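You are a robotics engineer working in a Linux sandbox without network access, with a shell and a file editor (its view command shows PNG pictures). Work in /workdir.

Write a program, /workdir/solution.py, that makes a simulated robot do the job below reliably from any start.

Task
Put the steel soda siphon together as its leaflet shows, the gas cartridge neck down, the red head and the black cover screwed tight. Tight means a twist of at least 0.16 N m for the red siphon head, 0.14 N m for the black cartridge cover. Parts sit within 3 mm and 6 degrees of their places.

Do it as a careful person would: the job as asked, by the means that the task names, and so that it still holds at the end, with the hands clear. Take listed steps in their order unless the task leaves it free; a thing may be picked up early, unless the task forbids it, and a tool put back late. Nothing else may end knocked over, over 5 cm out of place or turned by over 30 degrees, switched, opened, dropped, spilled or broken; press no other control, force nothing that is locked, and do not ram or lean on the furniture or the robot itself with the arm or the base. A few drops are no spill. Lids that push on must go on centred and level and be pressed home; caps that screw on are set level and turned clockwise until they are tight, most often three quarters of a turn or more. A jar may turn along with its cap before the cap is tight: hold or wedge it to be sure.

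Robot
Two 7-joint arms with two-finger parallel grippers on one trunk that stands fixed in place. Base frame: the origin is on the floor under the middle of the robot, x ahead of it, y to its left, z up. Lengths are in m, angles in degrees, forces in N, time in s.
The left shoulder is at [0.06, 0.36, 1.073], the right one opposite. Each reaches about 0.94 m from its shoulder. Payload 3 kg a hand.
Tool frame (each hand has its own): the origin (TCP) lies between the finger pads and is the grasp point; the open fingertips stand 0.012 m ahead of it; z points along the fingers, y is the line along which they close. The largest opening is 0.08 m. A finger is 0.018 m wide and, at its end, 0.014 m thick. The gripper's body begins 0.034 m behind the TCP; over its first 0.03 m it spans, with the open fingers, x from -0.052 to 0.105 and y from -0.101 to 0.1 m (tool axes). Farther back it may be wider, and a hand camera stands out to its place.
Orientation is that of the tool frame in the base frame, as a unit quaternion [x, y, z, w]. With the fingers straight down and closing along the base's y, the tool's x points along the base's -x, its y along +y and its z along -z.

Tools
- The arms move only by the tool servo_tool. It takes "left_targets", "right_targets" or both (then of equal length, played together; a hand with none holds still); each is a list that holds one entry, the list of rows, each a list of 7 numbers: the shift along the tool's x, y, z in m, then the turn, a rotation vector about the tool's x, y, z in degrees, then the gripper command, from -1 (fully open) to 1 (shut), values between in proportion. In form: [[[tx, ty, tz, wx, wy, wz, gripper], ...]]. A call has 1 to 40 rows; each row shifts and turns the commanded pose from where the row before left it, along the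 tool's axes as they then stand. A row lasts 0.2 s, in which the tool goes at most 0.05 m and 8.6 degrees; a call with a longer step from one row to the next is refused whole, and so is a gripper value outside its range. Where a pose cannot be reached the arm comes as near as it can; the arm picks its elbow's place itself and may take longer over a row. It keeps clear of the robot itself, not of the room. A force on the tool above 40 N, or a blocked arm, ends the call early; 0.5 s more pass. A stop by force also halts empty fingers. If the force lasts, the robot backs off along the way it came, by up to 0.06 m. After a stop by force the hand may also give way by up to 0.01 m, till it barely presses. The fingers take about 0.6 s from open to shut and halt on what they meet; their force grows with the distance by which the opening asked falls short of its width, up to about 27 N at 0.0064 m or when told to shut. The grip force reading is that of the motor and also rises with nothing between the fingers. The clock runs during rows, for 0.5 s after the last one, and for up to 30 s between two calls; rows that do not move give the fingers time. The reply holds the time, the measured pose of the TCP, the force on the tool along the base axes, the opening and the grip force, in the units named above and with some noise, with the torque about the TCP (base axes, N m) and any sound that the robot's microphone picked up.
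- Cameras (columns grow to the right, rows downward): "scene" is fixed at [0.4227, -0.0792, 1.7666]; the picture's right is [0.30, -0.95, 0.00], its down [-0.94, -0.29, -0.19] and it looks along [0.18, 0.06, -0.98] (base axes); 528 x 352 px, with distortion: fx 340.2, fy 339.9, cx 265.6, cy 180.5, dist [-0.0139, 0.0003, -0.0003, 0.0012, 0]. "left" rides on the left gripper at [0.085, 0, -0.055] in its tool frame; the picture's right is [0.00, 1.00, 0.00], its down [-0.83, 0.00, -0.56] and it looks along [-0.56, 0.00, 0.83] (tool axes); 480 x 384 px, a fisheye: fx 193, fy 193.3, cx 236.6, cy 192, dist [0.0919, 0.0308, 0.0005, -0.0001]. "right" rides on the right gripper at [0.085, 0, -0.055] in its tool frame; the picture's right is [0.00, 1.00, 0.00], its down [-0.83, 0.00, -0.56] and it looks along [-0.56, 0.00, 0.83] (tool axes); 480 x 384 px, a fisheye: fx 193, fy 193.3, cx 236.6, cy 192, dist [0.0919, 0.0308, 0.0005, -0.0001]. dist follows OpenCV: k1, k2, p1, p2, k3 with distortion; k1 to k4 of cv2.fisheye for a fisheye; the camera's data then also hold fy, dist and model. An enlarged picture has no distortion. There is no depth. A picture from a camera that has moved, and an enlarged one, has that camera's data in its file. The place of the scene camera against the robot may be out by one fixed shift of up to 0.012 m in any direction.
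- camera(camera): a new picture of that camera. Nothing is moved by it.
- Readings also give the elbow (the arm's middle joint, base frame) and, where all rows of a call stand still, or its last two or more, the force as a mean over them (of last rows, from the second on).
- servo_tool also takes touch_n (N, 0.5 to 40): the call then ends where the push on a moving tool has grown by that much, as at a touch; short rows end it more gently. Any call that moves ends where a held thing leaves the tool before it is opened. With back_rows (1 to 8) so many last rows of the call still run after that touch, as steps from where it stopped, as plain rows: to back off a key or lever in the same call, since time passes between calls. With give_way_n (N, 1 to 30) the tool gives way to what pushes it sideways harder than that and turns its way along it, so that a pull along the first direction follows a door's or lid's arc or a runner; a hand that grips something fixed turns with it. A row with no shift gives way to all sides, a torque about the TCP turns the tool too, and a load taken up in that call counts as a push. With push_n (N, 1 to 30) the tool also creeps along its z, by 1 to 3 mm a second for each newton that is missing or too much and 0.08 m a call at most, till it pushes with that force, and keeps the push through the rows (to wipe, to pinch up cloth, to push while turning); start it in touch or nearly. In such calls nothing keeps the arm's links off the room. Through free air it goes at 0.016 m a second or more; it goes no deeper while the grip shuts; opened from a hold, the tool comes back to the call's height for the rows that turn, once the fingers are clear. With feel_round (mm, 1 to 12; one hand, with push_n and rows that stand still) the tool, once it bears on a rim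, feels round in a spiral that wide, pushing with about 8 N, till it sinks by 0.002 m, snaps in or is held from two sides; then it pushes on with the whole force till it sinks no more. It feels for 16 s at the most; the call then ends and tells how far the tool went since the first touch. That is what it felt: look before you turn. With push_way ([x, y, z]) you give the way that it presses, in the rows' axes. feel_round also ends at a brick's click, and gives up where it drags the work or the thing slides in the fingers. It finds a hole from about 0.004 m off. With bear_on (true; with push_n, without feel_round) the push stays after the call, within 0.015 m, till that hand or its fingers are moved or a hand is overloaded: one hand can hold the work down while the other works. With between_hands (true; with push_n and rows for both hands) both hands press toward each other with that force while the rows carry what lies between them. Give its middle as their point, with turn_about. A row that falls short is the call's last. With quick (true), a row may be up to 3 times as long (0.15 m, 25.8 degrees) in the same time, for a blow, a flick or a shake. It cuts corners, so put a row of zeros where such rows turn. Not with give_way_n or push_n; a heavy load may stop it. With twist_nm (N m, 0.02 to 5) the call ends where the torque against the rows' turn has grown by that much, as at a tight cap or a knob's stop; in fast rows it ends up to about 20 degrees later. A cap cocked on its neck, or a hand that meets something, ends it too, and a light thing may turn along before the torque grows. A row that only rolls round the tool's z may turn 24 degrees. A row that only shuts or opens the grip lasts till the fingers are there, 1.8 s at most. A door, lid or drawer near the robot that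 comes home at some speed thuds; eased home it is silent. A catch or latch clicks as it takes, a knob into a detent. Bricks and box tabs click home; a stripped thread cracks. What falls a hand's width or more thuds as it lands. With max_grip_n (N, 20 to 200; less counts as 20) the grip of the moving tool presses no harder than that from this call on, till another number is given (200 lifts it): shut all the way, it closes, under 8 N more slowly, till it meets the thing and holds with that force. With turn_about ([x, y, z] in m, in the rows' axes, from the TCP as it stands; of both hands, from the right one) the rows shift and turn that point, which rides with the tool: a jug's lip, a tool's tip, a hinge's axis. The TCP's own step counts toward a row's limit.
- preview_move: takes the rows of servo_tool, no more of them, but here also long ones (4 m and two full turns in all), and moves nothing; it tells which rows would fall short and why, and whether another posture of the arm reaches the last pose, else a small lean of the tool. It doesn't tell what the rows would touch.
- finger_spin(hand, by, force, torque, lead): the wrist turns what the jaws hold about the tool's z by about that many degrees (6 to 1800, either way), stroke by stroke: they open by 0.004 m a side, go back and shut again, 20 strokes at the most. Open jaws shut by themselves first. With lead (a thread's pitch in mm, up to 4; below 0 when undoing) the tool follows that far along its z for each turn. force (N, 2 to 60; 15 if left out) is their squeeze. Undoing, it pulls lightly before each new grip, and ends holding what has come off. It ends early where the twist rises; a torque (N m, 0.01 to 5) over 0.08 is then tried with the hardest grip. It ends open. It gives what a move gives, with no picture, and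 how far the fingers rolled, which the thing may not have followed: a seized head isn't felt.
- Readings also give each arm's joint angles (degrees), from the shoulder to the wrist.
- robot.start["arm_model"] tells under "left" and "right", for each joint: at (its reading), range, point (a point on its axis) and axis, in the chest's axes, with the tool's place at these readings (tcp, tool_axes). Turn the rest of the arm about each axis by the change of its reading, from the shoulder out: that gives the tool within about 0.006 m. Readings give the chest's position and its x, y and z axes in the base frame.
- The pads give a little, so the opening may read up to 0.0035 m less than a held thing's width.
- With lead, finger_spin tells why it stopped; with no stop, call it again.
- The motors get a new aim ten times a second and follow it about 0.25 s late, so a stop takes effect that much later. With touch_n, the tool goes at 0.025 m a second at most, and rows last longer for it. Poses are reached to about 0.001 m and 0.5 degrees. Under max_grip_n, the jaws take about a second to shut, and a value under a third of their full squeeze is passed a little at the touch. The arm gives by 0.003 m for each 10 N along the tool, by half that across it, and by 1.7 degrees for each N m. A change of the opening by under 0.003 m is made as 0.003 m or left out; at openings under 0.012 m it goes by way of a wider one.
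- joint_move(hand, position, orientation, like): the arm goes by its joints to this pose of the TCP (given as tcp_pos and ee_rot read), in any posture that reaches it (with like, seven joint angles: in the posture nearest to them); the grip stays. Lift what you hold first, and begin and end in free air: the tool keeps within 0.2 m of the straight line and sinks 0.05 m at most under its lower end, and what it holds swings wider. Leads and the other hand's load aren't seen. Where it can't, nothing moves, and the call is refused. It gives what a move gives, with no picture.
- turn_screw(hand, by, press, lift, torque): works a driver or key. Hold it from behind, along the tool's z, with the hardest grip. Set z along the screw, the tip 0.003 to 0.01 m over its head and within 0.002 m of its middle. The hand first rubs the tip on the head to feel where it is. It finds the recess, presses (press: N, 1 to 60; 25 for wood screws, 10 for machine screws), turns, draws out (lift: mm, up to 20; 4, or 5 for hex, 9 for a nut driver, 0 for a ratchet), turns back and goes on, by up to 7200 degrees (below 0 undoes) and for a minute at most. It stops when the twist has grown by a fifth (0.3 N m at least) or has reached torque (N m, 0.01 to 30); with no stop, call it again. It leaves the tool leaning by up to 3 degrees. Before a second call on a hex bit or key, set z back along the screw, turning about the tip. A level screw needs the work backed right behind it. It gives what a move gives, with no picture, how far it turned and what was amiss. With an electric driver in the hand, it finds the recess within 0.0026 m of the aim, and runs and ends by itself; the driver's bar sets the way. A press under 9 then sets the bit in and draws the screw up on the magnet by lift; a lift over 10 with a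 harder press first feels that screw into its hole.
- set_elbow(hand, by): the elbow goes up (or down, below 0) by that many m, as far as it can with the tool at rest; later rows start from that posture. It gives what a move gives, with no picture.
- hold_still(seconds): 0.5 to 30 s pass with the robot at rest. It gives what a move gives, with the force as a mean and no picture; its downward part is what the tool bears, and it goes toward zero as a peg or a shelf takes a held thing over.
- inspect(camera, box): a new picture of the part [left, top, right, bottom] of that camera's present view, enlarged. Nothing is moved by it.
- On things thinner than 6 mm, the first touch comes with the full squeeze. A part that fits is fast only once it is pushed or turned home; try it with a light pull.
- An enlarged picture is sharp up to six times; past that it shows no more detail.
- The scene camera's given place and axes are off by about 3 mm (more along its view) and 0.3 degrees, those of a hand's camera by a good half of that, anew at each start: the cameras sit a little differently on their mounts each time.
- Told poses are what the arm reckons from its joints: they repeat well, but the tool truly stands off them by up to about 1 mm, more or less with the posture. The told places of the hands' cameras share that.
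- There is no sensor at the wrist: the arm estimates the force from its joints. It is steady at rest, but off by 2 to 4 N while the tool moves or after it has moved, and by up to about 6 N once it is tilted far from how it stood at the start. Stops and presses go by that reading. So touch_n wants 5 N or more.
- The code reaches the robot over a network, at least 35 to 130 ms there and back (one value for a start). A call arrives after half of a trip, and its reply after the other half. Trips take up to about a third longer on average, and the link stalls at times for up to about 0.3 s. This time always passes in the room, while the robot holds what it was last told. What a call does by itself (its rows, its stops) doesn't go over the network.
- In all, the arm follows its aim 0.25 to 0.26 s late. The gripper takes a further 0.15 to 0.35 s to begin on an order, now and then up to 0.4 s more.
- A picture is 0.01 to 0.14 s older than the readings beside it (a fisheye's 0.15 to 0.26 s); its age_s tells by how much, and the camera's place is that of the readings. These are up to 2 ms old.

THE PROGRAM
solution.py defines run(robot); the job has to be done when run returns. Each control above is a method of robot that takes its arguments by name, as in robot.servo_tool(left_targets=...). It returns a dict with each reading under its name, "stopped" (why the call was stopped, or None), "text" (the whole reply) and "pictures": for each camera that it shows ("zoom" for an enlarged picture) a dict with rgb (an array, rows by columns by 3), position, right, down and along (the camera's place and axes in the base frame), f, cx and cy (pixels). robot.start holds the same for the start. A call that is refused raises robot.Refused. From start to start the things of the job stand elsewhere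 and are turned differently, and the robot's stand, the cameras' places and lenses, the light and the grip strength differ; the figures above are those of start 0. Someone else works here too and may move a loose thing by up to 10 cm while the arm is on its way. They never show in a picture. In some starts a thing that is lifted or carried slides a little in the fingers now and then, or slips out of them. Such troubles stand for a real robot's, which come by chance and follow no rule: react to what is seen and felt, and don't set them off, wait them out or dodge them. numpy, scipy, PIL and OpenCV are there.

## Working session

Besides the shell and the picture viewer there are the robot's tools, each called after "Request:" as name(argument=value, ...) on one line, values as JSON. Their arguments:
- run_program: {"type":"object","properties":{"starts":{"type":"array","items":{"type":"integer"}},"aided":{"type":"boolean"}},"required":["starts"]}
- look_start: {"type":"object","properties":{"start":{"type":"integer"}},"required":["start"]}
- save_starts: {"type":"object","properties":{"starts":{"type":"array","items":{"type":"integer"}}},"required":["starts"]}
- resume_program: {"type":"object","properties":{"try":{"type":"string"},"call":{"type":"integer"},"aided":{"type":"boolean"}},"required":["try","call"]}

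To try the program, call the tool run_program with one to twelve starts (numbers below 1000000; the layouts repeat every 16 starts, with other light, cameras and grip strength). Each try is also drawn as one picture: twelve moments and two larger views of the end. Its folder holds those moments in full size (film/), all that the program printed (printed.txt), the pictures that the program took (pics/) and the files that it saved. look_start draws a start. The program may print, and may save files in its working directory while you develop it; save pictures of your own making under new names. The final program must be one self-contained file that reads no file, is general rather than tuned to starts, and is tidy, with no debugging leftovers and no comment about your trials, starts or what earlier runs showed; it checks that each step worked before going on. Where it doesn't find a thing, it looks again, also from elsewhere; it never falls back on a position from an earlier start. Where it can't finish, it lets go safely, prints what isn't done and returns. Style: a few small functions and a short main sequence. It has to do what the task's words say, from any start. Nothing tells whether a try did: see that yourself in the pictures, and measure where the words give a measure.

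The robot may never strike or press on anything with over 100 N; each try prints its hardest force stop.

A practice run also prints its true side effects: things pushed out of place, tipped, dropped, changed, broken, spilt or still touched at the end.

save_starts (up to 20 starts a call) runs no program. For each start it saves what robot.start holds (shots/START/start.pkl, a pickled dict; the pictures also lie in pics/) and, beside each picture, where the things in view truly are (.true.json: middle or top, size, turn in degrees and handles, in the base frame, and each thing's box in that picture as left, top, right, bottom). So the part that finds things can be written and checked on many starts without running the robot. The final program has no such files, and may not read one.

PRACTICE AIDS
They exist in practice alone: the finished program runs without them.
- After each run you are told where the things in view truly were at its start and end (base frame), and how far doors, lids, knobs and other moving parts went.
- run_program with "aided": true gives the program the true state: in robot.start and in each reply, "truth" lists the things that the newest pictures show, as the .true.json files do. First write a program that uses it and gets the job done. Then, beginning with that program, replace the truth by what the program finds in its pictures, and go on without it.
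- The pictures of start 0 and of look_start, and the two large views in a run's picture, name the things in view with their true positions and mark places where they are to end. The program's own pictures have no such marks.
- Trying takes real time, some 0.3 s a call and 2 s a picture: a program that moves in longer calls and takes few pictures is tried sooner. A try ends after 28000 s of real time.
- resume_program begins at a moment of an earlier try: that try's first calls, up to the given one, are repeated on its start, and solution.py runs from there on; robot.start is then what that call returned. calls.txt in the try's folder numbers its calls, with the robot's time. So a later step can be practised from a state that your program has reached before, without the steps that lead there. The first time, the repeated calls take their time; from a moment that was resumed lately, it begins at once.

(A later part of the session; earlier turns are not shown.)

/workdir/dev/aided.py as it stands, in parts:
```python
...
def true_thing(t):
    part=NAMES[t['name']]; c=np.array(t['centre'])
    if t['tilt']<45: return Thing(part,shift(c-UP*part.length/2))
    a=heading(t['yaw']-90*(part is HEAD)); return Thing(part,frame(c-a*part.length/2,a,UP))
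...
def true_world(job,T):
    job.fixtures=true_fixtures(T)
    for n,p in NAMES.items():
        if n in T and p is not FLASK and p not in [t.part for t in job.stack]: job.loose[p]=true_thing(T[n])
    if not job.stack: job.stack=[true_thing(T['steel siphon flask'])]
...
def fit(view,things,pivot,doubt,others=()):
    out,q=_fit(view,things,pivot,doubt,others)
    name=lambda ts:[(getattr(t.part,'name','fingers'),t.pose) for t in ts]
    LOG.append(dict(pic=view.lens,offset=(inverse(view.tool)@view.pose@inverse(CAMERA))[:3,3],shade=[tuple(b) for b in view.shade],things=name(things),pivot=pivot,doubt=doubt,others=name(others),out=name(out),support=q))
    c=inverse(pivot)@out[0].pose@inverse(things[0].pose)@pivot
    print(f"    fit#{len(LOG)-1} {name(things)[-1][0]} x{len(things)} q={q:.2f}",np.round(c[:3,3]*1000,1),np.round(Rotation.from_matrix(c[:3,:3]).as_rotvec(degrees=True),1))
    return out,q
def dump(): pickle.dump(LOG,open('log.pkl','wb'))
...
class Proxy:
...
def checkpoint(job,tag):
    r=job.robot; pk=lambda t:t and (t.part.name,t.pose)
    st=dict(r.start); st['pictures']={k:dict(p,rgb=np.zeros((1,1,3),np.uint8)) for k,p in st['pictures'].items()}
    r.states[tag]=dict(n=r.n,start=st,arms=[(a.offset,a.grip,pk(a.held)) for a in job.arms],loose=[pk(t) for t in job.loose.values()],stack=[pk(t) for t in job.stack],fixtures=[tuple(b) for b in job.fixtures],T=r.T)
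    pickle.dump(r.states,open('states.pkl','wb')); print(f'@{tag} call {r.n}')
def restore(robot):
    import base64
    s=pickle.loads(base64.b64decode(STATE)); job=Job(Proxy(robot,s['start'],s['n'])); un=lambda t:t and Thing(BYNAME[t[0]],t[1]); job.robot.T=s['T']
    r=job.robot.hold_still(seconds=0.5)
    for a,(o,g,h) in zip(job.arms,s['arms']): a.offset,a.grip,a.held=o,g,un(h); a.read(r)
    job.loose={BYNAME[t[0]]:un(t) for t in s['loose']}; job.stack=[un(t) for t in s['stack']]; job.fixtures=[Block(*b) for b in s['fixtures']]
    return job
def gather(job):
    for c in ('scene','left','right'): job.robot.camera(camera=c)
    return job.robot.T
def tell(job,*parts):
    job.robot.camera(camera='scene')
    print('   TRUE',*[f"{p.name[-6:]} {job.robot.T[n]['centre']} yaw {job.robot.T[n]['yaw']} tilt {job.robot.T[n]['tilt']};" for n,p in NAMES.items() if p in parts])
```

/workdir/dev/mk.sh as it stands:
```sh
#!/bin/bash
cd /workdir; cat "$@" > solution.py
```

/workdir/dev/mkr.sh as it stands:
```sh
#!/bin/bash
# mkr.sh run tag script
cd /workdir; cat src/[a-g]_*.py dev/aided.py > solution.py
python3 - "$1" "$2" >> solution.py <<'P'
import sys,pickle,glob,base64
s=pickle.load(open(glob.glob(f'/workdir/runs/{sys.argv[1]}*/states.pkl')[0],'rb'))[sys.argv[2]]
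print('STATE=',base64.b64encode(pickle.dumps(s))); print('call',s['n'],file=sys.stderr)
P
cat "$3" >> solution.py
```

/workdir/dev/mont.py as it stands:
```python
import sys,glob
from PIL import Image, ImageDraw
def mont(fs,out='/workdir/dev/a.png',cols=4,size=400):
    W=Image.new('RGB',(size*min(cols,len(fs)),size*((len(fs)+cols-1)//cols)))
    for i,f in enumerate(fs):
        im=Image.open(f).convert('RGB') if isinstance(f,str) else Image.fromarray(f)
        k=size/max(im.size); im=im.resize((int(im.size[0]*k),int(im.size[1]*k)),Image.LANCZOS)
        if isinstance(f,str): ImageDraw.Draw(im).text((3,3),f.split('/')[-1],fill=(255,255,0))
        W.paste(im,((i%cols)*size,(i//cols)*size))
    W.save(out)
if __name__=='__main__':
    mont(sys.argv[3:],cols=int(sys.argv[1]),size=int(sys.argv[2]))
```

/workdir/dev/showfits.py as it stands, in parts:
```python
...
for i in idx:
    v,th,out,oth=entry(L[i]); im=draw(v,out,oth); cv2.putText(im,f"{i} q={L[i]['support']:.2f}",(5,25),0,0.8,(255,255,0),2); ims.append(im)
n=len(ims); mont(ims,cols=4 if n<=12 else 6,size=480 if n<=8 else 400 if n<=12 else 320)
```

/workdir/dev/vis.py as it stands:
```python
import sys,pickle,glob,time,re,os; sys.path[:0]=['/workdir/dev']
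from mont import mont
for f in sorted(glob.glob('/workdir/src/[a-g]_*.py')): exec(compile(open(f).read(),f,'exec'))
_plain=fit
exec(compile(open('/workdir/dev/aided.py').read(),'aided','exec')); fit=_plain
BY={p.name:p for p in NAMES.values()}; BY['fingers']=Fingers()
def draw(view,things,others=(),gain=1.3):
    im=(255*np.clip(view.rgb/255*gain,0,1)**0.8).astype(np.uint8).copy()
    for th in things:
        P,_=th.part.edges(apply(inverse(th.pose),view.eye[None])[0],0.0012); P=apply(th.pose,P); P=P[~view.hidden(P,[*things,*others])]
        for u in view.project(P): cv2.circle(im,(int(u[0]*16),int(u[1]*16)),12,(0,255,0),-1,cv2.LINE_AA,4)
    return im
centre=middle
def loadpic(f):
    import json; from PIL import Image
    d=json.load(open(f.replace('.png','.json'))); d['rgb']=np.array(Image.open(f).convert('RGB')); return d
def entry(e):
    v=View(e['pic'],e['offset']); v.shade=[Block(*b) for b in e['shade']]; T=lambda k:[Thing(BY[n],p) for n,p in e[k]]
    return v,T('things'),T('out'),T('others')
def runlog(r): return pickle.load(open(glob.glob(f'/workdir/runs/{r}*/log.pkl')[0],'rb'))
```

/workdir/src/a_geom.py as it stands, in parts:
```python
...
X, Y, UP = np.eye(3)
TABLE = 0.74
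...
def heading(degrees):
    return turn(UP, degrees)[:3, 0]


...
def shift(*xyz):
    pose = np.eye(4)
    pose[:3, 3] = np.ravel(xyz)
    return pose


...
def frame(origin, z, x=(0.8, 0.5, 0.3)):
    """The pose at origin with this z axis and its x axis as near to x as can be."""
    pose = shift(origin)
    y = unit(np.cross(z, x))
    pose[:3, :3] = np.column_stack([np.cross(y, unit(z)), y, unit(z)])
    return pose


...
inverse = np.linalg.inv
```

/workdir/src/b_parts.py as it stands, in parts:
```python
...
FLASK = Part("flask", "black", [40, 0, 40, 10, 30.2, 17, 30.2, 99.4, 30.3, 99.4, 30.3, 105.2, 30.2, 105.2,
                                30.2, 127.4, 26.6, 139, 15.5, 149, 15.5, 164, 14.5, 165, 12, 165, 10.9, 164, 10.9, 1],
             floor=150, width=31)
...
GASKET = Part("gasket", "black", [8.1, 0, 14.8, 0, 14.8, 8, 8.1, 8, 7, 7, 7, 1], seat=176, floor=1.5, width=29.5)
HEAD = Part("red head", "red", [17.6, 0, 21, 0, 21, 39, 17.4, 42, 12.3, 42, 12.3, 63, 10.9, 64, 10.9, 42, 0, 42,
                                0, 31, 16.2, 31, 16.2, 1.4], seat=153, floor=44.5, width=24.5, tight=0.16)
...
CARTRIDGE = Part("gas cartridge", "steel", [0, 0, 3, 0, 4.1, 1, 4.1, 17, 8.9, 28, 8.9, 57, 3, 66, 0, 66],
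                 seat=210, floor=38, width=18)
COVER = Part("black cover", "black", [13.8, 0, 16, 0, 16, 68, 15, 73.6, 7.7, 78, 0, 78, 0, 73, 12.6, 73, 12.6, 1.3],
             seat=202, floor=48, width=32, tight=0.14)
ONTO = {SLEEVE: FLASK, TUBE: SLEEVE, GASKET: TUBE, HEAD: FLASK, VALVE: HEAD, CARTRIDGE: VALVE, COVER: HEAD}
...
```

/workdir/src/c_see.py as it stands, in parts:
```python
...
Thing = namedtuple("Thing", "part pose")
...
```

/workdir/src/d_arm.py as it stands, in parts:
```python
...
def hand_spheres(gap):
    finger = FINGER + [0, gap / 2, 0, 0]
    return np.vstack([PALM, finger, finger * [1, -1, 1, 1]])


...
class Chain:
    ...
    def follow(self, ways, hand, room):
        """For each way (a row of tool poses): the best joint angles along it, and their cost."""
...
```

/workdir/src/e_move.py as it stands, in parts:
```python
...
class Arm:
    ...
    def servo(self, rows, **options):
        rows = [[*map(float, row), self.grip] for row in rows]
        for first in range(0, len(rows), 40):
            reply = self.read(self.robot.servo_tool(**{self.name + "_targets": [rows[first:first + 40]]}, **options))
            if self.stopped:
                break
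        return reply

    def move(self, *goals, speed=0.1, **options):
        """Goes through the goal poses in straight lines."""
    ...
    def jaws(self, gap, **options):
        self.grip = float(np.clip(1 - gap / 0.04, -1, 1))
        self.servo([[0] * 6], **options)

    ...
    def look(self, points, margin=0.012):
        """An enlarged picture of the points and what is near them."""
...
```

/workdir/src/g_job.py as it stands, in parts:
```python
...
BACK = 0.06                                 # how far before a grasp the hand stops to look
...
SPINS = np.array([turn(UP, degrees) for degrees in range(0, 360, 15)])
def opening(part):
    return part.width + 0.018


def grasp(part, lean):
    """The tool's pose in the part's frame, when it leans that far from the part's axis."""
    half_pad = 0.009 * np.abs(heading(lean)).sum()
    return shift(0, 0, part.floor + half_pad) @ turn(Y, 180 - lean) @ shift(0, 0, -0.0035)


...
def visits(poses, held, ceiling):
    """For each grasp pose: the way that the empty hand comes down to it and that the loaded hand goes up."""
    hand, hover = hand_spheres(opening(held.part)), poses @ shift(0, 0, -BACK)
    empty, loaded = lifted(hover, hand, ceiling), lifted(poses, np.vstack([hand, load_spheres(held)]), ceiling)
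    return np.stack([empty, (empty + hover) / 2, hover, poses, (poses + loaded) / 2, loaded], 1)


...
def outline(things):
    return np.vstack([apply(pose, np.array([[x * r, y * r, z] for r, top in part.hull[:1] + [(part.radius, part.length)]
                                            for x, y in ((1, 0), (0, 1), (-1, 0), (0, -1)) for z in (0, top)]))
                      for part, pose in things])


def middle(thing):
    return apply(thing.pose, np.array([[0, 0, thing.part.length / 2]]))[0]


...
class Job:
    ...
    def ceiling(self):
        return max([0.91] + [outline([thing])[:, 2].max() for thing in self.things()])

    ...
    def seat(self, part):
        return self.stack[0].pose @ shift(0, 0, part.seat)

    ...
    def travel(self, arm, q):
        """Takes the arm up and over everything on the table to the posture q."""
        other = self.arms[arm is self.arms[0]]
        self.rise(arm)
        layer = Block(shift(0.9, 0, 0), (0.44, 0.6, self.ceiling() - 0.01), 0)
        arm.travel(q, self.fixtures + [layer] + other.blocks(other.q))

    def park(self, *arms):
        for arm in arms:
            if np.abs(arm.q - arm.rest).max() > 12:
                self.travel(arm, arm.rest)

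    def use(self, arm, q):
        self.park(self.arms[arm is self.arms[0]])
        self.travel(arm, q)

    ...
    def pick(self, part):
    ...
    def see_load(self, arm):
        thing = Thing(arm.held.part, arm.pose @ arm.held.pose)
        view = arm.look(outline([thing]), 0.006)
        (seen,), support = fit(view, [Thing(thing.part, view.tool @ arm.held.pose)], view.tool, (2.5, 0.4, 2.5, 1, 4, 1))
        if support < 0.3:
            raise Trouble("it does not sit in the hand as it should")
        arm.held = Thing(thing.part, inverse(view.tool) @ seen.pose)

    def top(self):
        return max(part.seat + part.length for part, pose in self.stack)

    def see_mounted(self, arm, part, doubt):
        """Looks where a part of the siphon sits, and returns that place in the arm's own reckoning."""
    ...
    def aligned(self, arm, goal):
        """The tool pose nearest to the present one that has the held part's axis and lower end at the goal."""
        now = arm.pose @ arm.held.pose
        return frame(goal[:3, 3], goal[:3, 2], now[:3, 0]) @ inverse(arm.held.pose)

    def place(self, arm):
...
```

Request:
resume_program(try="030_start14", call=424, aided=true)

```text
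start 14: the program ran to its end; ended at 508 s after 41 calls; force stops 0; side effects: none; picture: runs/031_start14/film.png
truly, at the start (base frame, m): steel siphon flask middle [0.682, -0.035, 0.822], turned -97.0 degrees; white level sleeve middle [0.692, 0.083, 0.864], turned -80.0 degrees; blue riser tube middle [0.748, 0.093, 0.824], turned -80.0 degrees; siphon gasket middle [0.568, -0.15, 0.744], turned -159.0 degrees; brass gas valve middle [0.725, -0.212, 0.756], turned 66.0 degrees; gas cartridge middle [0.67, 0.179, 0.773], turned 8.0 degrees; red siphon head middle [0.524, 0.1, 0.76], turned -17.0 degrees; black cartridge cover middle [0.761, -0.135, 0.756], turned -132.0 degrees; cartridge holder middle [0.655, -0.165, 0.753], turned -90.0 degrees; tube holder middle [0.72, 0.088, 0.81], turned -80.0 degrees; empanada middle [0.597, 0.275, 0.759], turned -86.0 degrees; empanada middle [0.68, 0.275, 0.759], turned -93.0 degrees; baking tray middle [0.675, 0.275, 0.745], turned -90.0 degrees; empanada middle [0.763, 0.275, 0.759], turned -88.0 degrees; empanada box inner wall middle [0.675, 0.393, 0.741], turned to 0.0 degrees (shut 90.0, open 0.0); empanada box wall top middle [0.675, 0.418, 0.741], turned to -0.0 degrees (shut 90.0, open 0.0)
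truly, at the end (base frame, m): steel siphon flask middle [0.684, -0.035, 0.822], turned 147.0 degrees; brass gas valve middle [0.684, -0.034, 0.951], turned 104.0 degrees; gas cartridge middle [0.685, -0.036, 0.992], turned 23.0 degrees; red siphon head middle [0.685, -0.032, 0.925], turned -111.0 degrees; black cartridge cover middle [0.761, -0.135, 0.756], turned -132.0 degrees; tube holder middle [0.72, 0.088, 0.81], turned -80.0 degrees; cartridge holder middle [0.655, -0.165, 0.753], turned -90.0 degrees; soda siphon leaflet middle [0.941, 0.026, 0.873], turned -90.0 degrees; empanada middle [0.68, 0.275, 0.759], turned -93.0 degrees; empanada middle [0.763, 0.275, 0.759], turned -88.0 degrees; empanada middle [0.597, 0.275, 0.759], turned -86.0 degrees; baking tray middle [0.675, 0.275, 0.745], turned -90.0 degrees
truly, parts that move: empanada box inner wall turns from 90 (shut) to 0 (open) degrees: 0 at the start, 0 to 0 on the way, 0 at the end; empanada box wall top turns from 90 (shut) to 0 (open) degrees: -0 at the start, -0 to -0 on the way, -0 at the end; empanada box front wall turns from 90 (shut) to 0 (open) degrees: -0 at the start, -0 to -0 on the way, -0 at the end; empanada box left front ear turns from 90 (shut) to 0 (open) degrees: -0 at the start, -0 to -0 on the way, -0 at the end; empanada box left side turns from 90 (shut) to 0 (open) degrees: 0 at the start, 0 to 0 on the way, 0 at the end; empanada box right front ear turns from 90 (shut) to 0 (open) degrees: -0 at the start, -0 to -0 on the way, -0 at the end
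    fit#0 brass valve x1 q=0.62 [ 0.4 -0.8  0.7] [-0.  0.  0.]
5 [ 0.06 -0.04 -0.09] None [-0.2, 0.6, 5.1] 0.0125
15 [ 0.46  0.16 -0.29] None [-1.3, 0.1, 14.4] 0.0128
27 [ 0.66  0.86 -0.09] None [-4.8, -1.8, 27.2] 0.0128
1 [-0.24 -0.84  0.11] None [0.5, 1.3, 1.4] 0.0125
   TRUE  valve [0.684, -0.034, 0.951] yaw 104.0 tilt 0;
@valve in call 436
plan gas cartridge left lean 15 cost 0.47
    fit#1 gas cartridge x1 q=0.72 [-0.3  0.4  0.2] [-0.1 -0.2  0. ]
  at grasp [-0.01  0.75  0.4 ] None
  gap 0.0169 30.9
    fit#2 gas cartridge x1 q=0.67 [ 0.8  0.1 -0.6] [ 0.5 -0.  -0.2]
    fit#3 flask x1 q=0.60 [ 1.4 -2.2 -1.3] [-0. -0. -0.]
    fit#4 gas cartridge x1 q=0.73 [0.1 0.  0.1] [ 0.  -0.3 -0. ]
    fit#5 brass valve x1 q=0.73 [-0.4  1.4  0.6] [-0. -0. -0.]
@above gas cartridge call 458
  correction [ 0.11 -0.13  1.91] 0.3
    [ 0.39 -0.47 -0.11]
    [-0.51  0.33 15.29]
  seated [-0.51  0.33 11.29] True [-0.2, 0.4, -0.1]
@set gas cartridge call 462
    fit#6 gas cartridge x1 q=0.33 [-0.2  0.6  0.1] [ 0. -0.  0.]
TROUBLE the gas cartridge is not where it should be
   TRUE flask [0.684, -0.035, 0.822] yaw 147.0 tilt 0; tridge [0.685, -0.036, 0.992] yaw 23.0 tilt 1;
{'name': 'gas cartridge', 'centre': [0.685, -0.036, 0.992], 'size': [0.018, 0.018, 0.066], 'yaw': 23.0, 'tilt': 1, 'foot_top_z': [0.959, 1.026]}
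```

```bash
cd /workdir && cat > dev/r9.py <<'E'
def run(robot):
    job=restore(robot); arm=job.arms[0]
    try:
        job.stack[-1]=Thing(CARTRIDGE,shift(0,0,0.009)@job.stack[-1].pose)
        goal=job.see_mounted(arm,CARTRIDGE,1.5)
        tip=goal@shift(0,0,CARTRIDGE.length+0.012)
        pose=frame(tip[:3,3],-UP,arm.pose[:3,0])
        arm.move(shift(0,0,0.015)@pose,speed=0.05); arm.jaws(0)
        arm.move(shift(0,0,-0.003)@pose,speed=0.01,touch_n=5)
        for n in (5,10,15,20,27,1):
            r=arm.servo([[0]*6]*8,push_n=n)
            print(n,(arm.pose-pose)[:3,3]*1000,arm.stopped,arm.reply['left_force'],arm.gap,[(k,r[k]) for k in r if not k.startswith(('left','right','chest','text','time','truth','pict','stopped'))])
        arm.move(shift(0,0,0.05)@pose,speed=0.05); tell(job,CARTRIDGE); print(job.robot.T['gas cartridge'])
        job.stack[-1]=true_thing(job.robot.T['gas cartridge']); CARTRIDGE.seat=job.stack[-1].pose[2,3]-TABLE
        arm.jaws(0.05); job.see_mounted(arm,CARTRIDGE,1.5)
        checkpoint(job,'cartridge in')
        arm=job.pick(COVER); job.place(arm)
    except Trouble as e: print('TROUBLE',e)
    finally: dump(); tell(job,FLASK,COVER); print(job.robot.T['black cartridge cover'])
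E
dev/mkr.sh 031 "set gas cartridge" dev/r9.py
```

```text
call 462
```

Request:
resume_program(try="031_start14", call=462, aided=true)

```text
start 14: the program ran to its end; ended at 530 s after 18 calls; force stops 0; side effects: none; picture: runs/032_start14/film.png
truly, at the start (base frame, m): steel siphon flask middle [0.682, -0.035, 0.822], turned -97.0 degrees; white level sleeve middle [0.692, 0.083, 0.864], turned -80.0 degrees; blue riser tube middle [0.748, 0.093, 0.824], turned -80.0 degrees; siphon gasket middle [0.568, -0.15, 0.744], turned -159.0 degrees; brass gas valve middle [0.725, -0.212, 0.756], turned 66.0 degrees; gas cartridge middle [0.67, 0.179, 0.773], turned 8.0 degrees; red siphon head middle [0.524, 0.1, 0.76], turned -17.0 degrees; black cartridge cover middle [0.761, -0.135, 0.756], turned -132.0 degrees; cartridge holder middle [0.655, -0.165, 0.753], turned -90.0 degrees; tube holder middle [0.72, 0.088, 0.81], turned -80.0 degrees; empanada middle [0.597, 0.275, 0.759], turned -86.0 degrees; empanada middle [0.68, 0.275, 0.759], turned -93.0 degrees; baking tray middle [0.675, 0.275, 0.745], turned -90.0 degrees; empanada middle [0.763, 0.275, 0.759], turned -88.0 degrees; empanada box inner wall middle [0.675, 0.393, 0.741], turned to 0.0 degrees (shut 90.0, open 0.0); empanada box wall top middle [0.675, 0.418, 0.741], turned to -0.0 degrees (shut 90.0, open 0.0)
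truly, at the end (base frame, m): steel siphon flask middle [0.684, -0.035, 0.822], turned 147.0 degrees; brass gas valve middle [0.684, -0.035, 0.951], turned 104.0 degrees; gas cartridge middle [0.684, -0.035, 0.98], turned 23.0 degrees; red siphon head middle [0.685, -0.032, 0.925], turned -111.0 degrees; black cartridge cover middle [0.761, -0.135, 0.756], turned -132.0 degrees; tube holder middle [0.72, 0.088, 0.81], turned -80.0 degrees; cartridge holder middle [0.655, -0.165, 0.753], turned -90.0 degrees; soda siphon leaflet middle [0.941, 0.026, 0.873], turned -90.0 degrees
truly, parts that move: empanada box inner wall turns from 90 (shut) to 0 (open) degrees: 0 at the start, 0 to 0 on the way, 0 at the end; empanada box wall top turns from 90 (shut) to 0 (open) degrees: -0 at the start, -0 to -0 on the way, -0 at the end; empanada box left front ear turns from 90 (shut) to 0 (open) degrees: -0 at the start, -0 to -0 on the way, -0 at the end; empanada box left side turns from 90 (shut) to 0 (open) degrees: 0 at the start, 0 to 0 on the way, 0 at the end; empanada box front wall turns from 90 (shut) to 0 (open) degrees: -0 at the start, -0 to -0 on the way, -0 at the end; empanada box right front ear turns from 90 (shut) to 0 (open) degrees: -0 at the start, -0 to -0 on the way, -0 at the end
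    fit#0 gas cartridge x1 q=0.36 [-0.4  0.2  0.4] [ 0. -0.  0.]
5 [ 0.33 -0.12  0.57] None [-0.5, 0.3, 4.9] 0.0 []
10 [ 0.83 -0.72 -2.63] None [-0.3, 0.4, 10.5] 0.0 []
15 [  0.43  -0.72 -12.03] None [-0.6, 0.4, 10.2] 0.0 []
20 [  0.93  -1.32 -13.03] None [-1.5, 0.6, 20.4] 0.0 []
27 [  1.03  -1.62 -13.13] None [-1.9, 0.5, 27.5] 0.0 []
1 [  0.13  -0.52 -12.43] None [-0.6, -0.3, 0.5] 0.0 []
   TRUE tridge [0.684, -0.035, 0.98] yaw 23.0 tilt 1;
{'name': 'gas cartridge', 'centre': [0.684, -0.035, 0.98], 'size': [0.018, 0.018, 0.066], 'yaw': 23.0, 'tilt': 1, 'foot_top_z': [0.947, 1.014]}
    fit#1 gas cartridge x1 q=0.35 [ 1.  -0.1  0.1] [ 0. -0.  0.]
TROUBLE the gas cartridge is not where it should be
   TRUE flask [0.684, -0.035, 0.822] yaw 147.0 tilt 0;  cover [0.761, -0.135, 0.756] yaw -132.0 tilt 90;
{'name': 'black cartridge cover', 'centre': [0.761, -0.135, 0.756], 'size': [0.032, 0.032, 0.078], 'yaw': -132.0, 'tilt': 90, 'foot_top_z': [0.74, 0.772]}
```

```bash
cd /workdir/dev && python3 - <<'E'
from vis import *
ims=[]
for r,idx in (('031',[1,2,4,5,6]),('032',[0,1])):
    L=runlog(r)
    for i in idx:
        v,th,out,oth=entry(L[i]); im=draw(v,out,oth); cv2.putText(im,f"{i} q={L[i]['support']:.2f}",(5,25),0,0.8,(255,255,0),2); ims.append(im)
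mont(ims,cols=4,size=420)
E
```

```text
(no output)
```

View /workdir/dev/a.png

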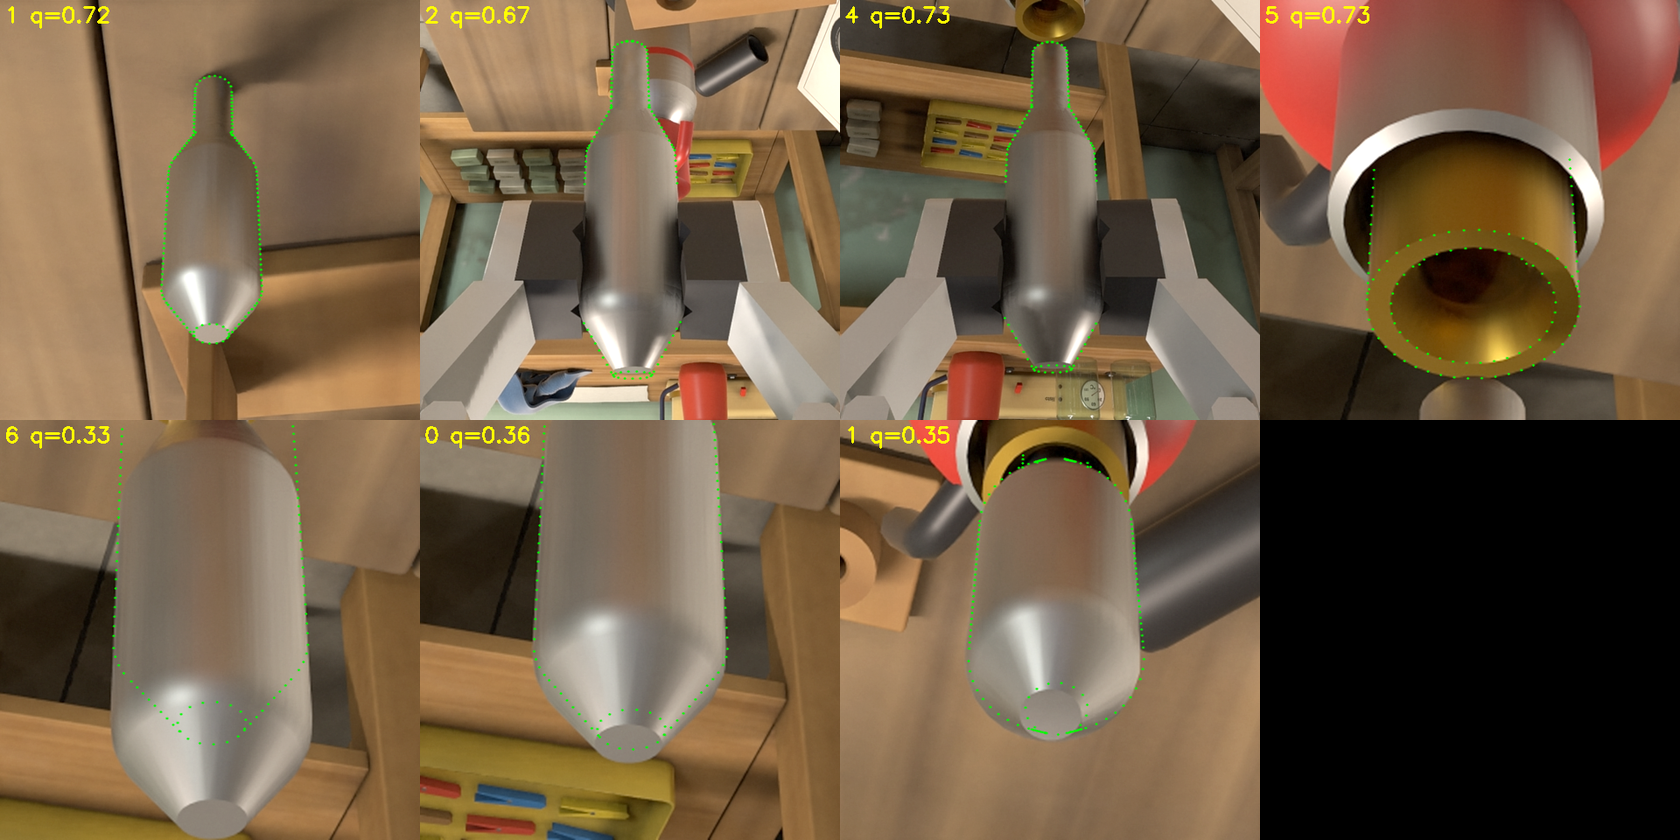

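```bash
cd /workdir && sed -i 's/seat=210, floor=38/seat=207.5, floor=38/' src/b_parts.py && tail -2 runs/032_start14/calls.txt && cat > dev/r10.py <<'E'
def yaws(job):
    job.robot.camera(camera='scene'); T=job.robot.T; f,h,c=T['steel siphon flask'],T['red siphon head'],T['black cartridge cover']
    return f['yaw'],f['tilt'],h['yaw'],c['yaw'],c['foot_top_z'][0],c['tilt']
def run(robot):
    job=restore(robot); arm=job.arms[0]; arm.grip=-0.25; job.robot.n+=18
    try:
        job.stack[-1]=Thing(CARTRIDGE,job.seat(CARTRIDGE))
        arm=job.pick(COVER); job.place(arm)
    except Trouble as e: print('TROUBLE',e)
    finally: dump(); print(yaws(job)); print(job.robot.T['black cartridge cover']); checkpoint(job,'cover on')
E
dev/mkr.sh 031 "set gas cartridge" dev/r10.py
```

```text
479 530.2 s inspect
480 530.3 s cameracall 462
```

Request:
resume_program(try="032_start14", call=480, aided=true)

```text
start 14: the program ran to its end; ended at 568 s after 22 calls; force stops 0; side effects: ss cover is still touched; picture: runs/033_start14/film.png
truly, at the start (base frame, m): steel siphon flask middle [0.682, -0.035, 0.822], turned -97.0 degrees; white level sleeve middle [0.692, 0.083, 0.864], turned -80.0 degrees; blue riser tube middle [0.748, 0.093, 0.824], turned -80.0 degrees; siphon gasket middle [0.568, -0.15, 0.744], turned -159.0 degrees; brass gas valve middle [0.725, -0.212, 0.756], turned 66.0 degrees; gas cartridge middle [0.67, 0.179, 0.773], turned 8.0 degrees; red siphon head middle [0.524, 0.1, 0.76], turned -17.0 degrees; black cartridge cover middle [0.761, -0.135, 0.756], turned -132.0 degrees; cartridge holder middle [0.655, -0.165, 0.753], turned -90.0 degrees; tube holder middle [0.72, 0.088, 0.81], turned -80.0 degrees; empanada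 middle [0.597, 0.275, 0.759], turned -86.0 degrees; empanada middle [0.68, 0.275, 0.759], turned -93.0 degrees; baking tray middle [0.675, 0.275, 0.745], turned -90.0 degrees; empanada middle [0.763, 0.275, 0.759], turned -88.0 degrees; empanada box inner wall middle [0.675, 0.393, 0.741], turned to 0.0 degrees (shut 90.0, open 0.0); empanada box wall top middle [0.675, 0.418, 0.741], turned to -0.0 degrees (shut 90.0, open 0.0)
truly, at the end (base frame, m): steel siphon flask middle [0.684, -0.035, 0.822], turned 147.0 degrees; brass gas valve middle [0.684, -0.035, 0.951], turned 104.0 degrees; gas cartridge middle [0.684, -0.035, 0.98], turned 23.0 degrees; red siphon head middle [0.685, -0.032, 0.925], turned -111.0 degrees; black cartridge cover middle [0.685, -0.036, 1.087], turned -75.0 degrees; tube holder middle [0.72, 0.088, 0.81], turned -80.0 degrees; cartridge holder middle [0.655, -0.165, 0.753], turned -90.0 degrees; soda siphon leaflet middle [0.941, 0.026, 0.873], turned -90.0 degrees; empanada box left front ear middle [0.546, 0.442, 0.741], turned to -0.0 degrees (shut 90.0, open 0.0); empanada box left side middle [0.546, 0.543, 0.741], turned to 0.0 degrees (shut 90.0, open 0.0)
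truly, parts that move: empanada box inner wall turns from 90 (shut) to 0 (open) degrees: 0 at the start, 0 to 0 on the way, 0 at the end; empanada box wall top turns from 90 (shut) to 0 (open) degrees: -0 at the start, -0 to -0 on the way, -0 at the end; empanada box left front ear turns from 90 (shut) to 0 (open) degrees: -0 at the start, -0 to -0 on the way, -0 at the end; empanada box left side turns from 90 (shut) to 0 (open) degrees: 0 at the start, 0 to 0 on the way, 0 at the end
plan black cover right lean 45 cost 2.96
    fit#0 black cover x1 q=0.67 [0.2 1.9 0.1] [-0.2  0.2  0.4]
  at grasp [0.13 0.18 0.03] None
  gap 0.0308 30.5
    fit#1 black cover x1 q=0.58 [-1.5  0.1  0.1] [-0.1  2.6  0.1]
    fit#2 flask x1 q=0.00 [0. 0. 0.] [ 0. -0.  0.]
TROUBLE the flask is not where it should be
(147.0, 0, -111.0, -75.0, 1.047, 2)
{'name': 'black cartridge cover', 'centre': [0.685, -0.036, 1.087], 'size': [0.032, 0.032, 0.078], 'yaw': -75.0, 'tilt': 2, 'foot_top_z': [1.047, 1.127]}
@cover on call 502
```

```bash
cd /workdir && cat > dev/r10.py <<'E'
def yaws(job):
    job.robot.camera(camera='scene'); T=job.robot.T; f,h,c=T['steel siphon flask'],T['red siphon head'],T['black cartridge cover']
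    return f['yaw'],f['tilt'],h['yaw'],c['yaw'],c['foot_top_z'][0],c['tilt']
def run(robot):
    job=restore(robot); arm=job.arms[1]; part=COVER
    try:
        above = shift(0, 0, job.top() - part.seat + 0.012)
        arm.move(job.aligned(arm, job.seat(part) @ above), speed=0.05)
        job.see_load(arm)
        v=arm.look(outline(job.stack[-1:]))
        (seen,),q=fit(v,job.stack[-1:],shift(middle(job.stack[-1])),(2,2,1.5,1,1,.01),job.stack[:-1]+[Thing(part,v.tool@arm.held.pose)])
        goal=shift(*(arm.pose@inverse(v.tool)@seen.pose@shift(0,0,0.04))[:2,3],TABLE+part.seat)
        pose=job.aligned(arm,goal)
        arm.move(shift(0,0,0.04)@pose,speed=0.02,touch_n=7); print((arm.pose-pose)[:3,3]*1000,arm.stopped)
        job.see_mounted(arm,HEAD,1.5)
        arm.move(shift(0,0,-0.004)@pose,speed=0.02,touch_n=7); print((arm.pose-pose)[:3,3]*1000,arm.stopped,yaws(job))
        arm.servo([[0]*6]*6,push_n=10,push_way=(-arm.pose[2,:3]).tolist()); print((arm.pose-pose)[:3,3]*1000,arm.stopped,yaws(job))
        arm.servo([[0]*6]*6,push_n=1,push_way=(-arm.pose[2,:3]).tolist())
        arm.jaws(opening(part)); arm.held=None
        arm.move(arm.pose @ shift(0, 0, -BACK), speed=0.05); print(yaws(job))
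        job.stack.append(true_thing(job.robot.T['black cartridge cover']))
        checkpoint(job,'cover set')
        th=job.stack[-1]; poses=th.pose@SPINS@grasp(part,0)
        ways=visits(poses,Thing(part,inverse(grasp(part,0))),job.ceiling())
        paths,costs=arm.chain.follow(ways[:,:4],hand_spheres(opening(part)),job.fixtures)
        k=np.argmin(np.abs(paths[:,0,6]-95)+1000*(costs>50))
        job.travel(arm,paths[k,0]); arm.move(ways[k,2],speed=0.05)
        pose=job.see_mounted(arm,part,1.5)@inverse(th.pose)@poses[k]
        arm.move(pose,speed=0.025,touch_n=8); arm.jaws(0); print('gap',arm.gap,arm.q)
        checkpoint(job,'cover gripped')
        P=lambda t:print(t,(arm.pose-pose)[:3,3]*1000,arm.q[6],arm.gap,arm.reply['right_force'],arm.reply['right_torque'][2],arm.stopped,yaws(job))
        for s in range(5):
            for k in range(3):
                arm.servo([[0,0,0,0,0,9]]*10,push_n=18); P(k); y=job.robot.T['steel siphon flask']['yaw']
                if abs(y-147)>20: break
            t=arm.reply['right_torque'][2]; z=arm.pose[2,3]
            arm.jaws(0.05); print('twist',t-arm.reply['right_torque'][2])
            arm.move(shift(0,0,0.02)@arm.pose,speed=0.05)
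            if abs(y-147)>20: break
            arm.servo([[0,0,0,0,0,-18]]*15)
            arm.move(frame((*pose[:2,3],z),-UP,arm.pose[:3,0]),speed=0.03); arm.jaws(0)
        arm.move(shift(0,0,0.04)@arm.pose,speed=0.05); job.stack[-1]=true_thing(job.robot.T['black cartridge cover']); job.see_mounted(arm,part,1.5)
    except Trouble as e: print('TROUBLE',e)
    finally: dump(); print(yaws(job)); print(job.robot.T['black cartridge cover']); checkpoint(job,'end')
E
dev/mkr.sh 033 "cover on" dev/r10.py
```

```text
call 502
```

Request:
resume_program(try="033_start14", call=502, aided=true)

```text
start 14: the program ran to its end; ended at 680 s after 83 calls; force stops 0; side effects: none; picture: runs/034_start14/film.png
truly, at the start (base frame, m): steel siphon flask middle [0.682, -0.035, 0.822], turned -97.0 degrees; white level sleeve middle [0.692, 0.083, 0.864], turned -80.0 degrees; blue riser tube middle [0.748, 0.093, 0.824], turned -80.0 degrees; siphon gasket middle [0.568, -0.15, 0.744], turned -159.0 degrees; brass gas valve middle [0.725, -0.212, 0.756], turned 66.0 degrees; gas cartridge middle [0.67, 0.179, 0.773], turned 8.0 degrees; red siphon head middle [0.524, 0.1, 0.76], turned -17.0 degrees; black cartridge cover middle [0.761, -0.135, 0.756], turned -132.0 degrees; cartridge holder middle [0.655, -0.165, 0.753], turned -90.0 degrees; tube holder middle [0.72, 0.088, 0.81], turned -80.0 degrees; empanada middle [0.597, 0.275, 0.759], turned -86.0 degrees; empanada middle [0.68, 0.275, 0.759], turned -93.0 degrees; baking tray middle [0.675, 0.275, 0.745], turned -90.0 degrees; empanada middle [0.763, 0.275, 0.759], turned -88.0 degrees; empanada box inner wall middle [0.675, 0.393, 0.741], turned to 0.0 degrees (shut 90.0, open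 0.0); empanada box wall top middle [0.675, 0.418, 0.741], turned to -0.0 degrees (shut 90.0, open 0.0)
truly, at the end (base frame, m): steel siphon flask middle [0.686, -0.035, 0.822], turned 100.0 degrees; brass gas valve middle [0.686, -0.036, 0.951], turned 58.0 degrees; gas cartridge middle [0.686, -0.036, 0.98], turned -23.0 degrees; red siphon head middle [0.689, -0.034, 0.925], turned -158.0 degrees; black cartridge cover middle [0.686, -0.035, 0.984], turned -123.0 degrees; tube holder middle [0.72, 0.088, 0.81], turned -80.0 degrees; cartridge holder middle [0.655, -0.165, 0.753], turned -90.0 degrees; soda siphon leaflet middle [0.941, 0.026, 0.873], turned -90.0 degrees; empanada box left front ear middle [0.546, 0.442, 0.741], turned to -0.0 degrees (shut 90.0, open 0.0); empanada middle [0.68, 0.275, 0.759], turned -93.0 degrees; empanada middle [0.763, 0.275, 0.759], turned -88.0 degrees; baking tray middle [0.675, 0.275, 0.745], turned -90.0 degrees; empanada middle [0.597, 0.275, 0.759], turned -86.0 degrees
truly, parts that move: empanada box inner wall turns from 90 (shut) to 0 (open) degrees: 0 at the start, 0 to 0 on the way, 0 at the end; empanada box wall top turns from 90 (shut) to 0 (open) degrees: -0 at the start, -0 to -0 on the way, -0 at the end; empanada box left front ear turns from 90 (shut) to 0 (open) degrees: -0 at the start, -0 to -0 on the way, -0 at the end; empanada box left side turns from 90 (shut) to 0 (open) degrees: 0 at the start, 0 to 0 on the way, 0 at the end
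1 gas cartridge x1 q=0.72 [-0.1  0.5  1.7] [ 0.5 -0.6 -0. ]
[-0.07 -0.25 39.47] None
    fit#2 red head x1 q=0.53 [-1.3  2.5  1.6] [-0. -0. -0.]
[-0.47  0.75  8.77] stopped in row 10 (right hand): the force on the tool changed by as much as was asked; the commanded pose now lies on the row's line, as far along as the tool got (147.0, 1, -111.0, -76.0, 0.952, 1)
[0.23 1.05 9.17] None (147.0, 1, -111.0, -76.0, 0.952, 1)
(147.0, 0, -111.0, -76.0, 0.951, 0)
@cover set call 519
    fit#3 black cover x1 q=0.63 [ 0.2  1.1 -0.2] [-0.  0. -0.]
gap 0.0306 [ 47.   32.9 -25.1  83.6  14.8  66.7  94.5]
@cover gripped call 529
0 [-0.41  0.25 -2.19] 120.1 0.0304 [1.1, -0.7, 8.4] -0.01 None (147.0, 0, -111.0, -123.0, 0.951, 0)
1 [-0.51  0.25 -2.09] 118.9 0.0304 [0.5, 1.0, 8.1] 0.2 None (147.0, 0, -111.0, -123.0, 0.951, 0)
2 [-0.41  0.25 -2.19] 118.9 0.0304 [0.8, 1.1, 7.9] 0.2 None (147.0, 0, -111.0, -123.0, 0.951, 0)
twist 0.05000000000000002
0 [-0.11  0.55 -3.49] -60.3 0.0319 [-2.8, -0.1, 16.5] -0.03 None (147.0, 0, -111.0, 147.0, 0.951, 0)
1 [-0.11  0.95 -3.99] 29.9 0.0319 [-4.3, 0.3, 18.6] -0.03 None (146.0, 0, -112.0, 57.0, 0.95, 0)
2 [ 0.19  1.25 -4.49] 119.7 0.0319 [-1.0, 3.4, 17.4] 0.09 None (146.0, 0, -112.0, -33.0, 0.95, 0)
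twist -0.010000000000000009
0 [-0.01  0.45 -5.99] -60.1 0.0304 [-0.4, 3.2, 16.6] -0.1 None (145.0, 0, -113.0, -123.0, 0.949, 0)
1 [ 0.39  1.45 -6.59] 29.7 0.0304 [-0.8, 4.8, 17.8] -0.01 None (144.0, 0, -114.0, 147.0, 0.949, 0)
2 [ 0.79  0.35 -6.79] 119.5 0.0304 [2.1, 3.7, 17.3] -0.01 None (143.0, 1, -115.0, 57.0, 0.948, 1)
twist -0.06999999999999999
0 [ 1.09  0.45 -7.49] -59.8 0.0319 [2.1, 1.7, 17.1] 0.02 None (142.0, 0, -116.0, -33.0, 0.948, 1)
1 [ 1.49 -0.05 -7.99] 30.1 0.0319 [3.0, 3.2, 15.2] -0.1 None (141.0, 0, -117.0, -123.0, 0.947, 0)
2 [ 1.89 -0.35 -8.79] 119.8 0.0319 [1.8, 3.3, 19.7] -0.03 None (141.0, 0, -117.0, 147.0, 0.947, 0)
twist -0.019999999999999997
0 [ 0.39  0.25 -9.19] -59.5 0.0304 [1.9, 3.4, 17.3] 0.08 None (140.0, 0, -118.0, 57.0, 0.946, 0)
1 [ 1.19 -0.55 -9.69] 30.1 0.0304 [2.0, 3.6, 16.3] -0.02 None (140.0, 0, -119.0, -33.0, 0.946, 0)
2 [  1.29  -1.05 -10.59] 119.4 0.0304 [1.3, 0.9, 18.3] 0.18 None (100.0, 0, -158.0, -122.0, 0.945, 0)
twist 0.13999999999999999
    fit#4 black cover x1 q=0.56 [0.4 0.3 0.2] [ 0.  0. -0.]
(100.0, 0, -158.0, -123.0, 0.945, 0)
{'name': 'black cartridge cover', 'centre': [0.686, -0.035, 0.984], 'size': [0.032, 0.032, 0.078], 'yaw': -123.0, 'tilt': 0, 'foot_top_z': [0.945, 1.023]}
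@end call 585
```

```bash
cd /workdir
sed -i 's/seat=202, floor=48/seat=205, floor=48/' src/b_parts.py; cat > dev/m3.py <<'E'
def carry(job,arm,pose,d,width):
    ways=visits(pose[None],Thing(GASKET,np.eye(4)),0.91)
    paths,costs=arm.chain.follow(ways[:,:4],hand_spheres(0.08),job.fixtures[:1]); print(costs)
    job.use(arm,paths[0,0]); arm.jaws(0.07); arm.move(pose,speed=0.05,touch_n=8); arm.jaws(0); print('gap',arm.gap)
    arm.move(shift(0,0,0.008)@pose,speed=0.02,touch_n=20); print(arm.stopped,arm.reply[arm.name+'_force'],(arm.pose-pose)[:3,3])
    if not arm.stopped:
        arm.move(shift(d+0.008*UP)@pose,speed=0.05)
        arm.move(shift(d-0.003*UP)@pose,speed=0.02,touch_n=7); print(arm.stopped,arm.gap)
    arm.jaws(0.07); arm.move(shift(0,0,0.08)@arm.pose)
def run(robot):
    job=Job(Proxy(robot)); true_world(job,job.robot.T)
    try:
        job.park(*job.arms)
        true_world(job,gather(job)); T=job.robot.T
        carry(job,job.arms[1],frame(job.stack[0].pose[:3,3]+0.1625*UP,-UP,-X),np.array([-0.11,-0.02,0]),0.031)
        h=T['tube holder']
        carry(job,job.arms[0],frame((*h['centre'][:2],0.878),-UP,-heading(h['yaw']+90)),np.array([-0.03,-0.025,0]),0.04)
    except Trouble as e: print('TROUBLE',e)
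E
dev/mk.sh src/[a-g]_*.py dev/aided.py dev/m3.py
```

```text
(no output)
```

Request:
run_program(starts=[14], aided=true)

```text
start 14: the program ran to its end; ended at 41 s after 26 calls; force stops 0; side effects: none; picture: runs/035_start14/film.png
truly, at the start (base frame, m): steel siphon flask middle [0.682, -0.035, 0.822], turned -97.0 degrees; white level sleeve middle [0.692, 0.083, 0.864], turned -80.0 degrees; blue riser tube middle [0.748, 0.093, 0.824], turned -80.0 degrees; siphon gasket middle [0.568, -0.15, 0.744], turned -159.0 degrees; brass gas valve middle [0.725, -0.212, 0.756], turned 66.0 degrees; gas cartridge middle [0.67, 0.179, 0.773], turned 8.0 degrees; red siphon head middle [0.524, 0.1, 0.76], turned -17.0 degrees; black cartridge cover middle [0.761, -0.135, 0.756], turned -132.0 degrees; cartridge holder middle [0.655, -0.165, 0.753], turned -90.0 degrees; tube holder middle [0.72, 0.088, 0.81], turned -80.0 degrees; empanada middle [0.597, 0.275, 0.759], turned -86.0 degrees; empanada middle [0.68, 0.275, 0.759], turned -93.0 degrees; baking tray middle [0.675, 0.275, 0.745], turned -90.0 degrees; empanada middle [0.763, 0.275, 0.759], turned -88.0 degrees; empanada box inner wall middle [0.675, 0.393, 0.741], turned to 0.0 degrees (shut 90.0, open 0.0); empanada box wall top middle [0.675, 0.418, 0.741], turned to -0.0 degrees (shut 90.0, open 0.0)
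truly, at the end (base frame, m): steel siphon flask middle [0.571, -0.055, 0.822], turned -97.0 degrees; white level sleeve middle [0.662, 0.058, 0.864], turned -80.0 degrees; blue riser tube middle [0.717, 0.067, 0.824], turned -80.0 degrees; siphon gasket middle [0.568, -0.15, 0.744], turned -159.0 degrees; brass gas valve middle [0.725, -0.212, 0.756], turned 66.0 degrees; gas cartridge middle [0.67, 0.179, 0.773], turned 8.0 degrees; red siphon head middle [0.524, 0.1, 0.76], turned -17.0 degrees; black cartridge cover middle [0.761, -0.135, 0.756], turned -132.0 degrees; tube holder middle [0.69, 0.063, 0.81], turned -80.0 degrees; soda siphon leaflet middle [0.941, 0.026, 0.873], turned -90.0 degrees; empanada middle [0.68, 0.275, 0.759], turned -93.0 degrees; empanada middle [0.763, 0.275, 0.759], turned -88.0 degrees; baking tray middle [0.675, 0.275, 0.745], turned -90.0 degrees; empanada middle [0.597, 0.275, 0.759], turned -86.0 degrees; cartridge holder middle [0.655, -0.165, 0.753], turned -90.0 degrees; empanada box inner wall middle [0.675, 0.393, 0.741], turned to 0.0 degrees (shut 90.0, open 0.0)
truly, parts that move: empanada box inner wall turns from 90 (shut) to 0 (open) degrees: 0 at the start, 0 to 0 on the way, 0 at the end; empanada box wall top turns from 90 (shut) to 0 (open) degrees: -0 at the start, -0 to -0 on the way, -0 at the end; empanada box left front ear turns from 90 (shut) to 0 (open) degrees: -0 at the start, -0 to -0 on the way, -0 at the end; empanada box left side turns from 90 (shut) to 0 (open) degrees: 0 at the start, 0 to 0 on the way, 0 at the end; empanada box front wall turns from 90 (shut) to 0 (open) degrees: -0 at the start, -0 to -0 on the way, -0 at the end
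[0.06]
gap 0.0306
None [0.5, 0.5, -5.2] [-0.   -0.    0.01]
stopped in row 3 (right hand): the force on the tool changed by as much as was asked; the commanded pose now lies on the row's line, as far along as the tool got 0.0306
[0.07]
gap 0.0438
None [-0.3, -0.4, -2.0] [0.   0.   0.01]
None 0.0438
```

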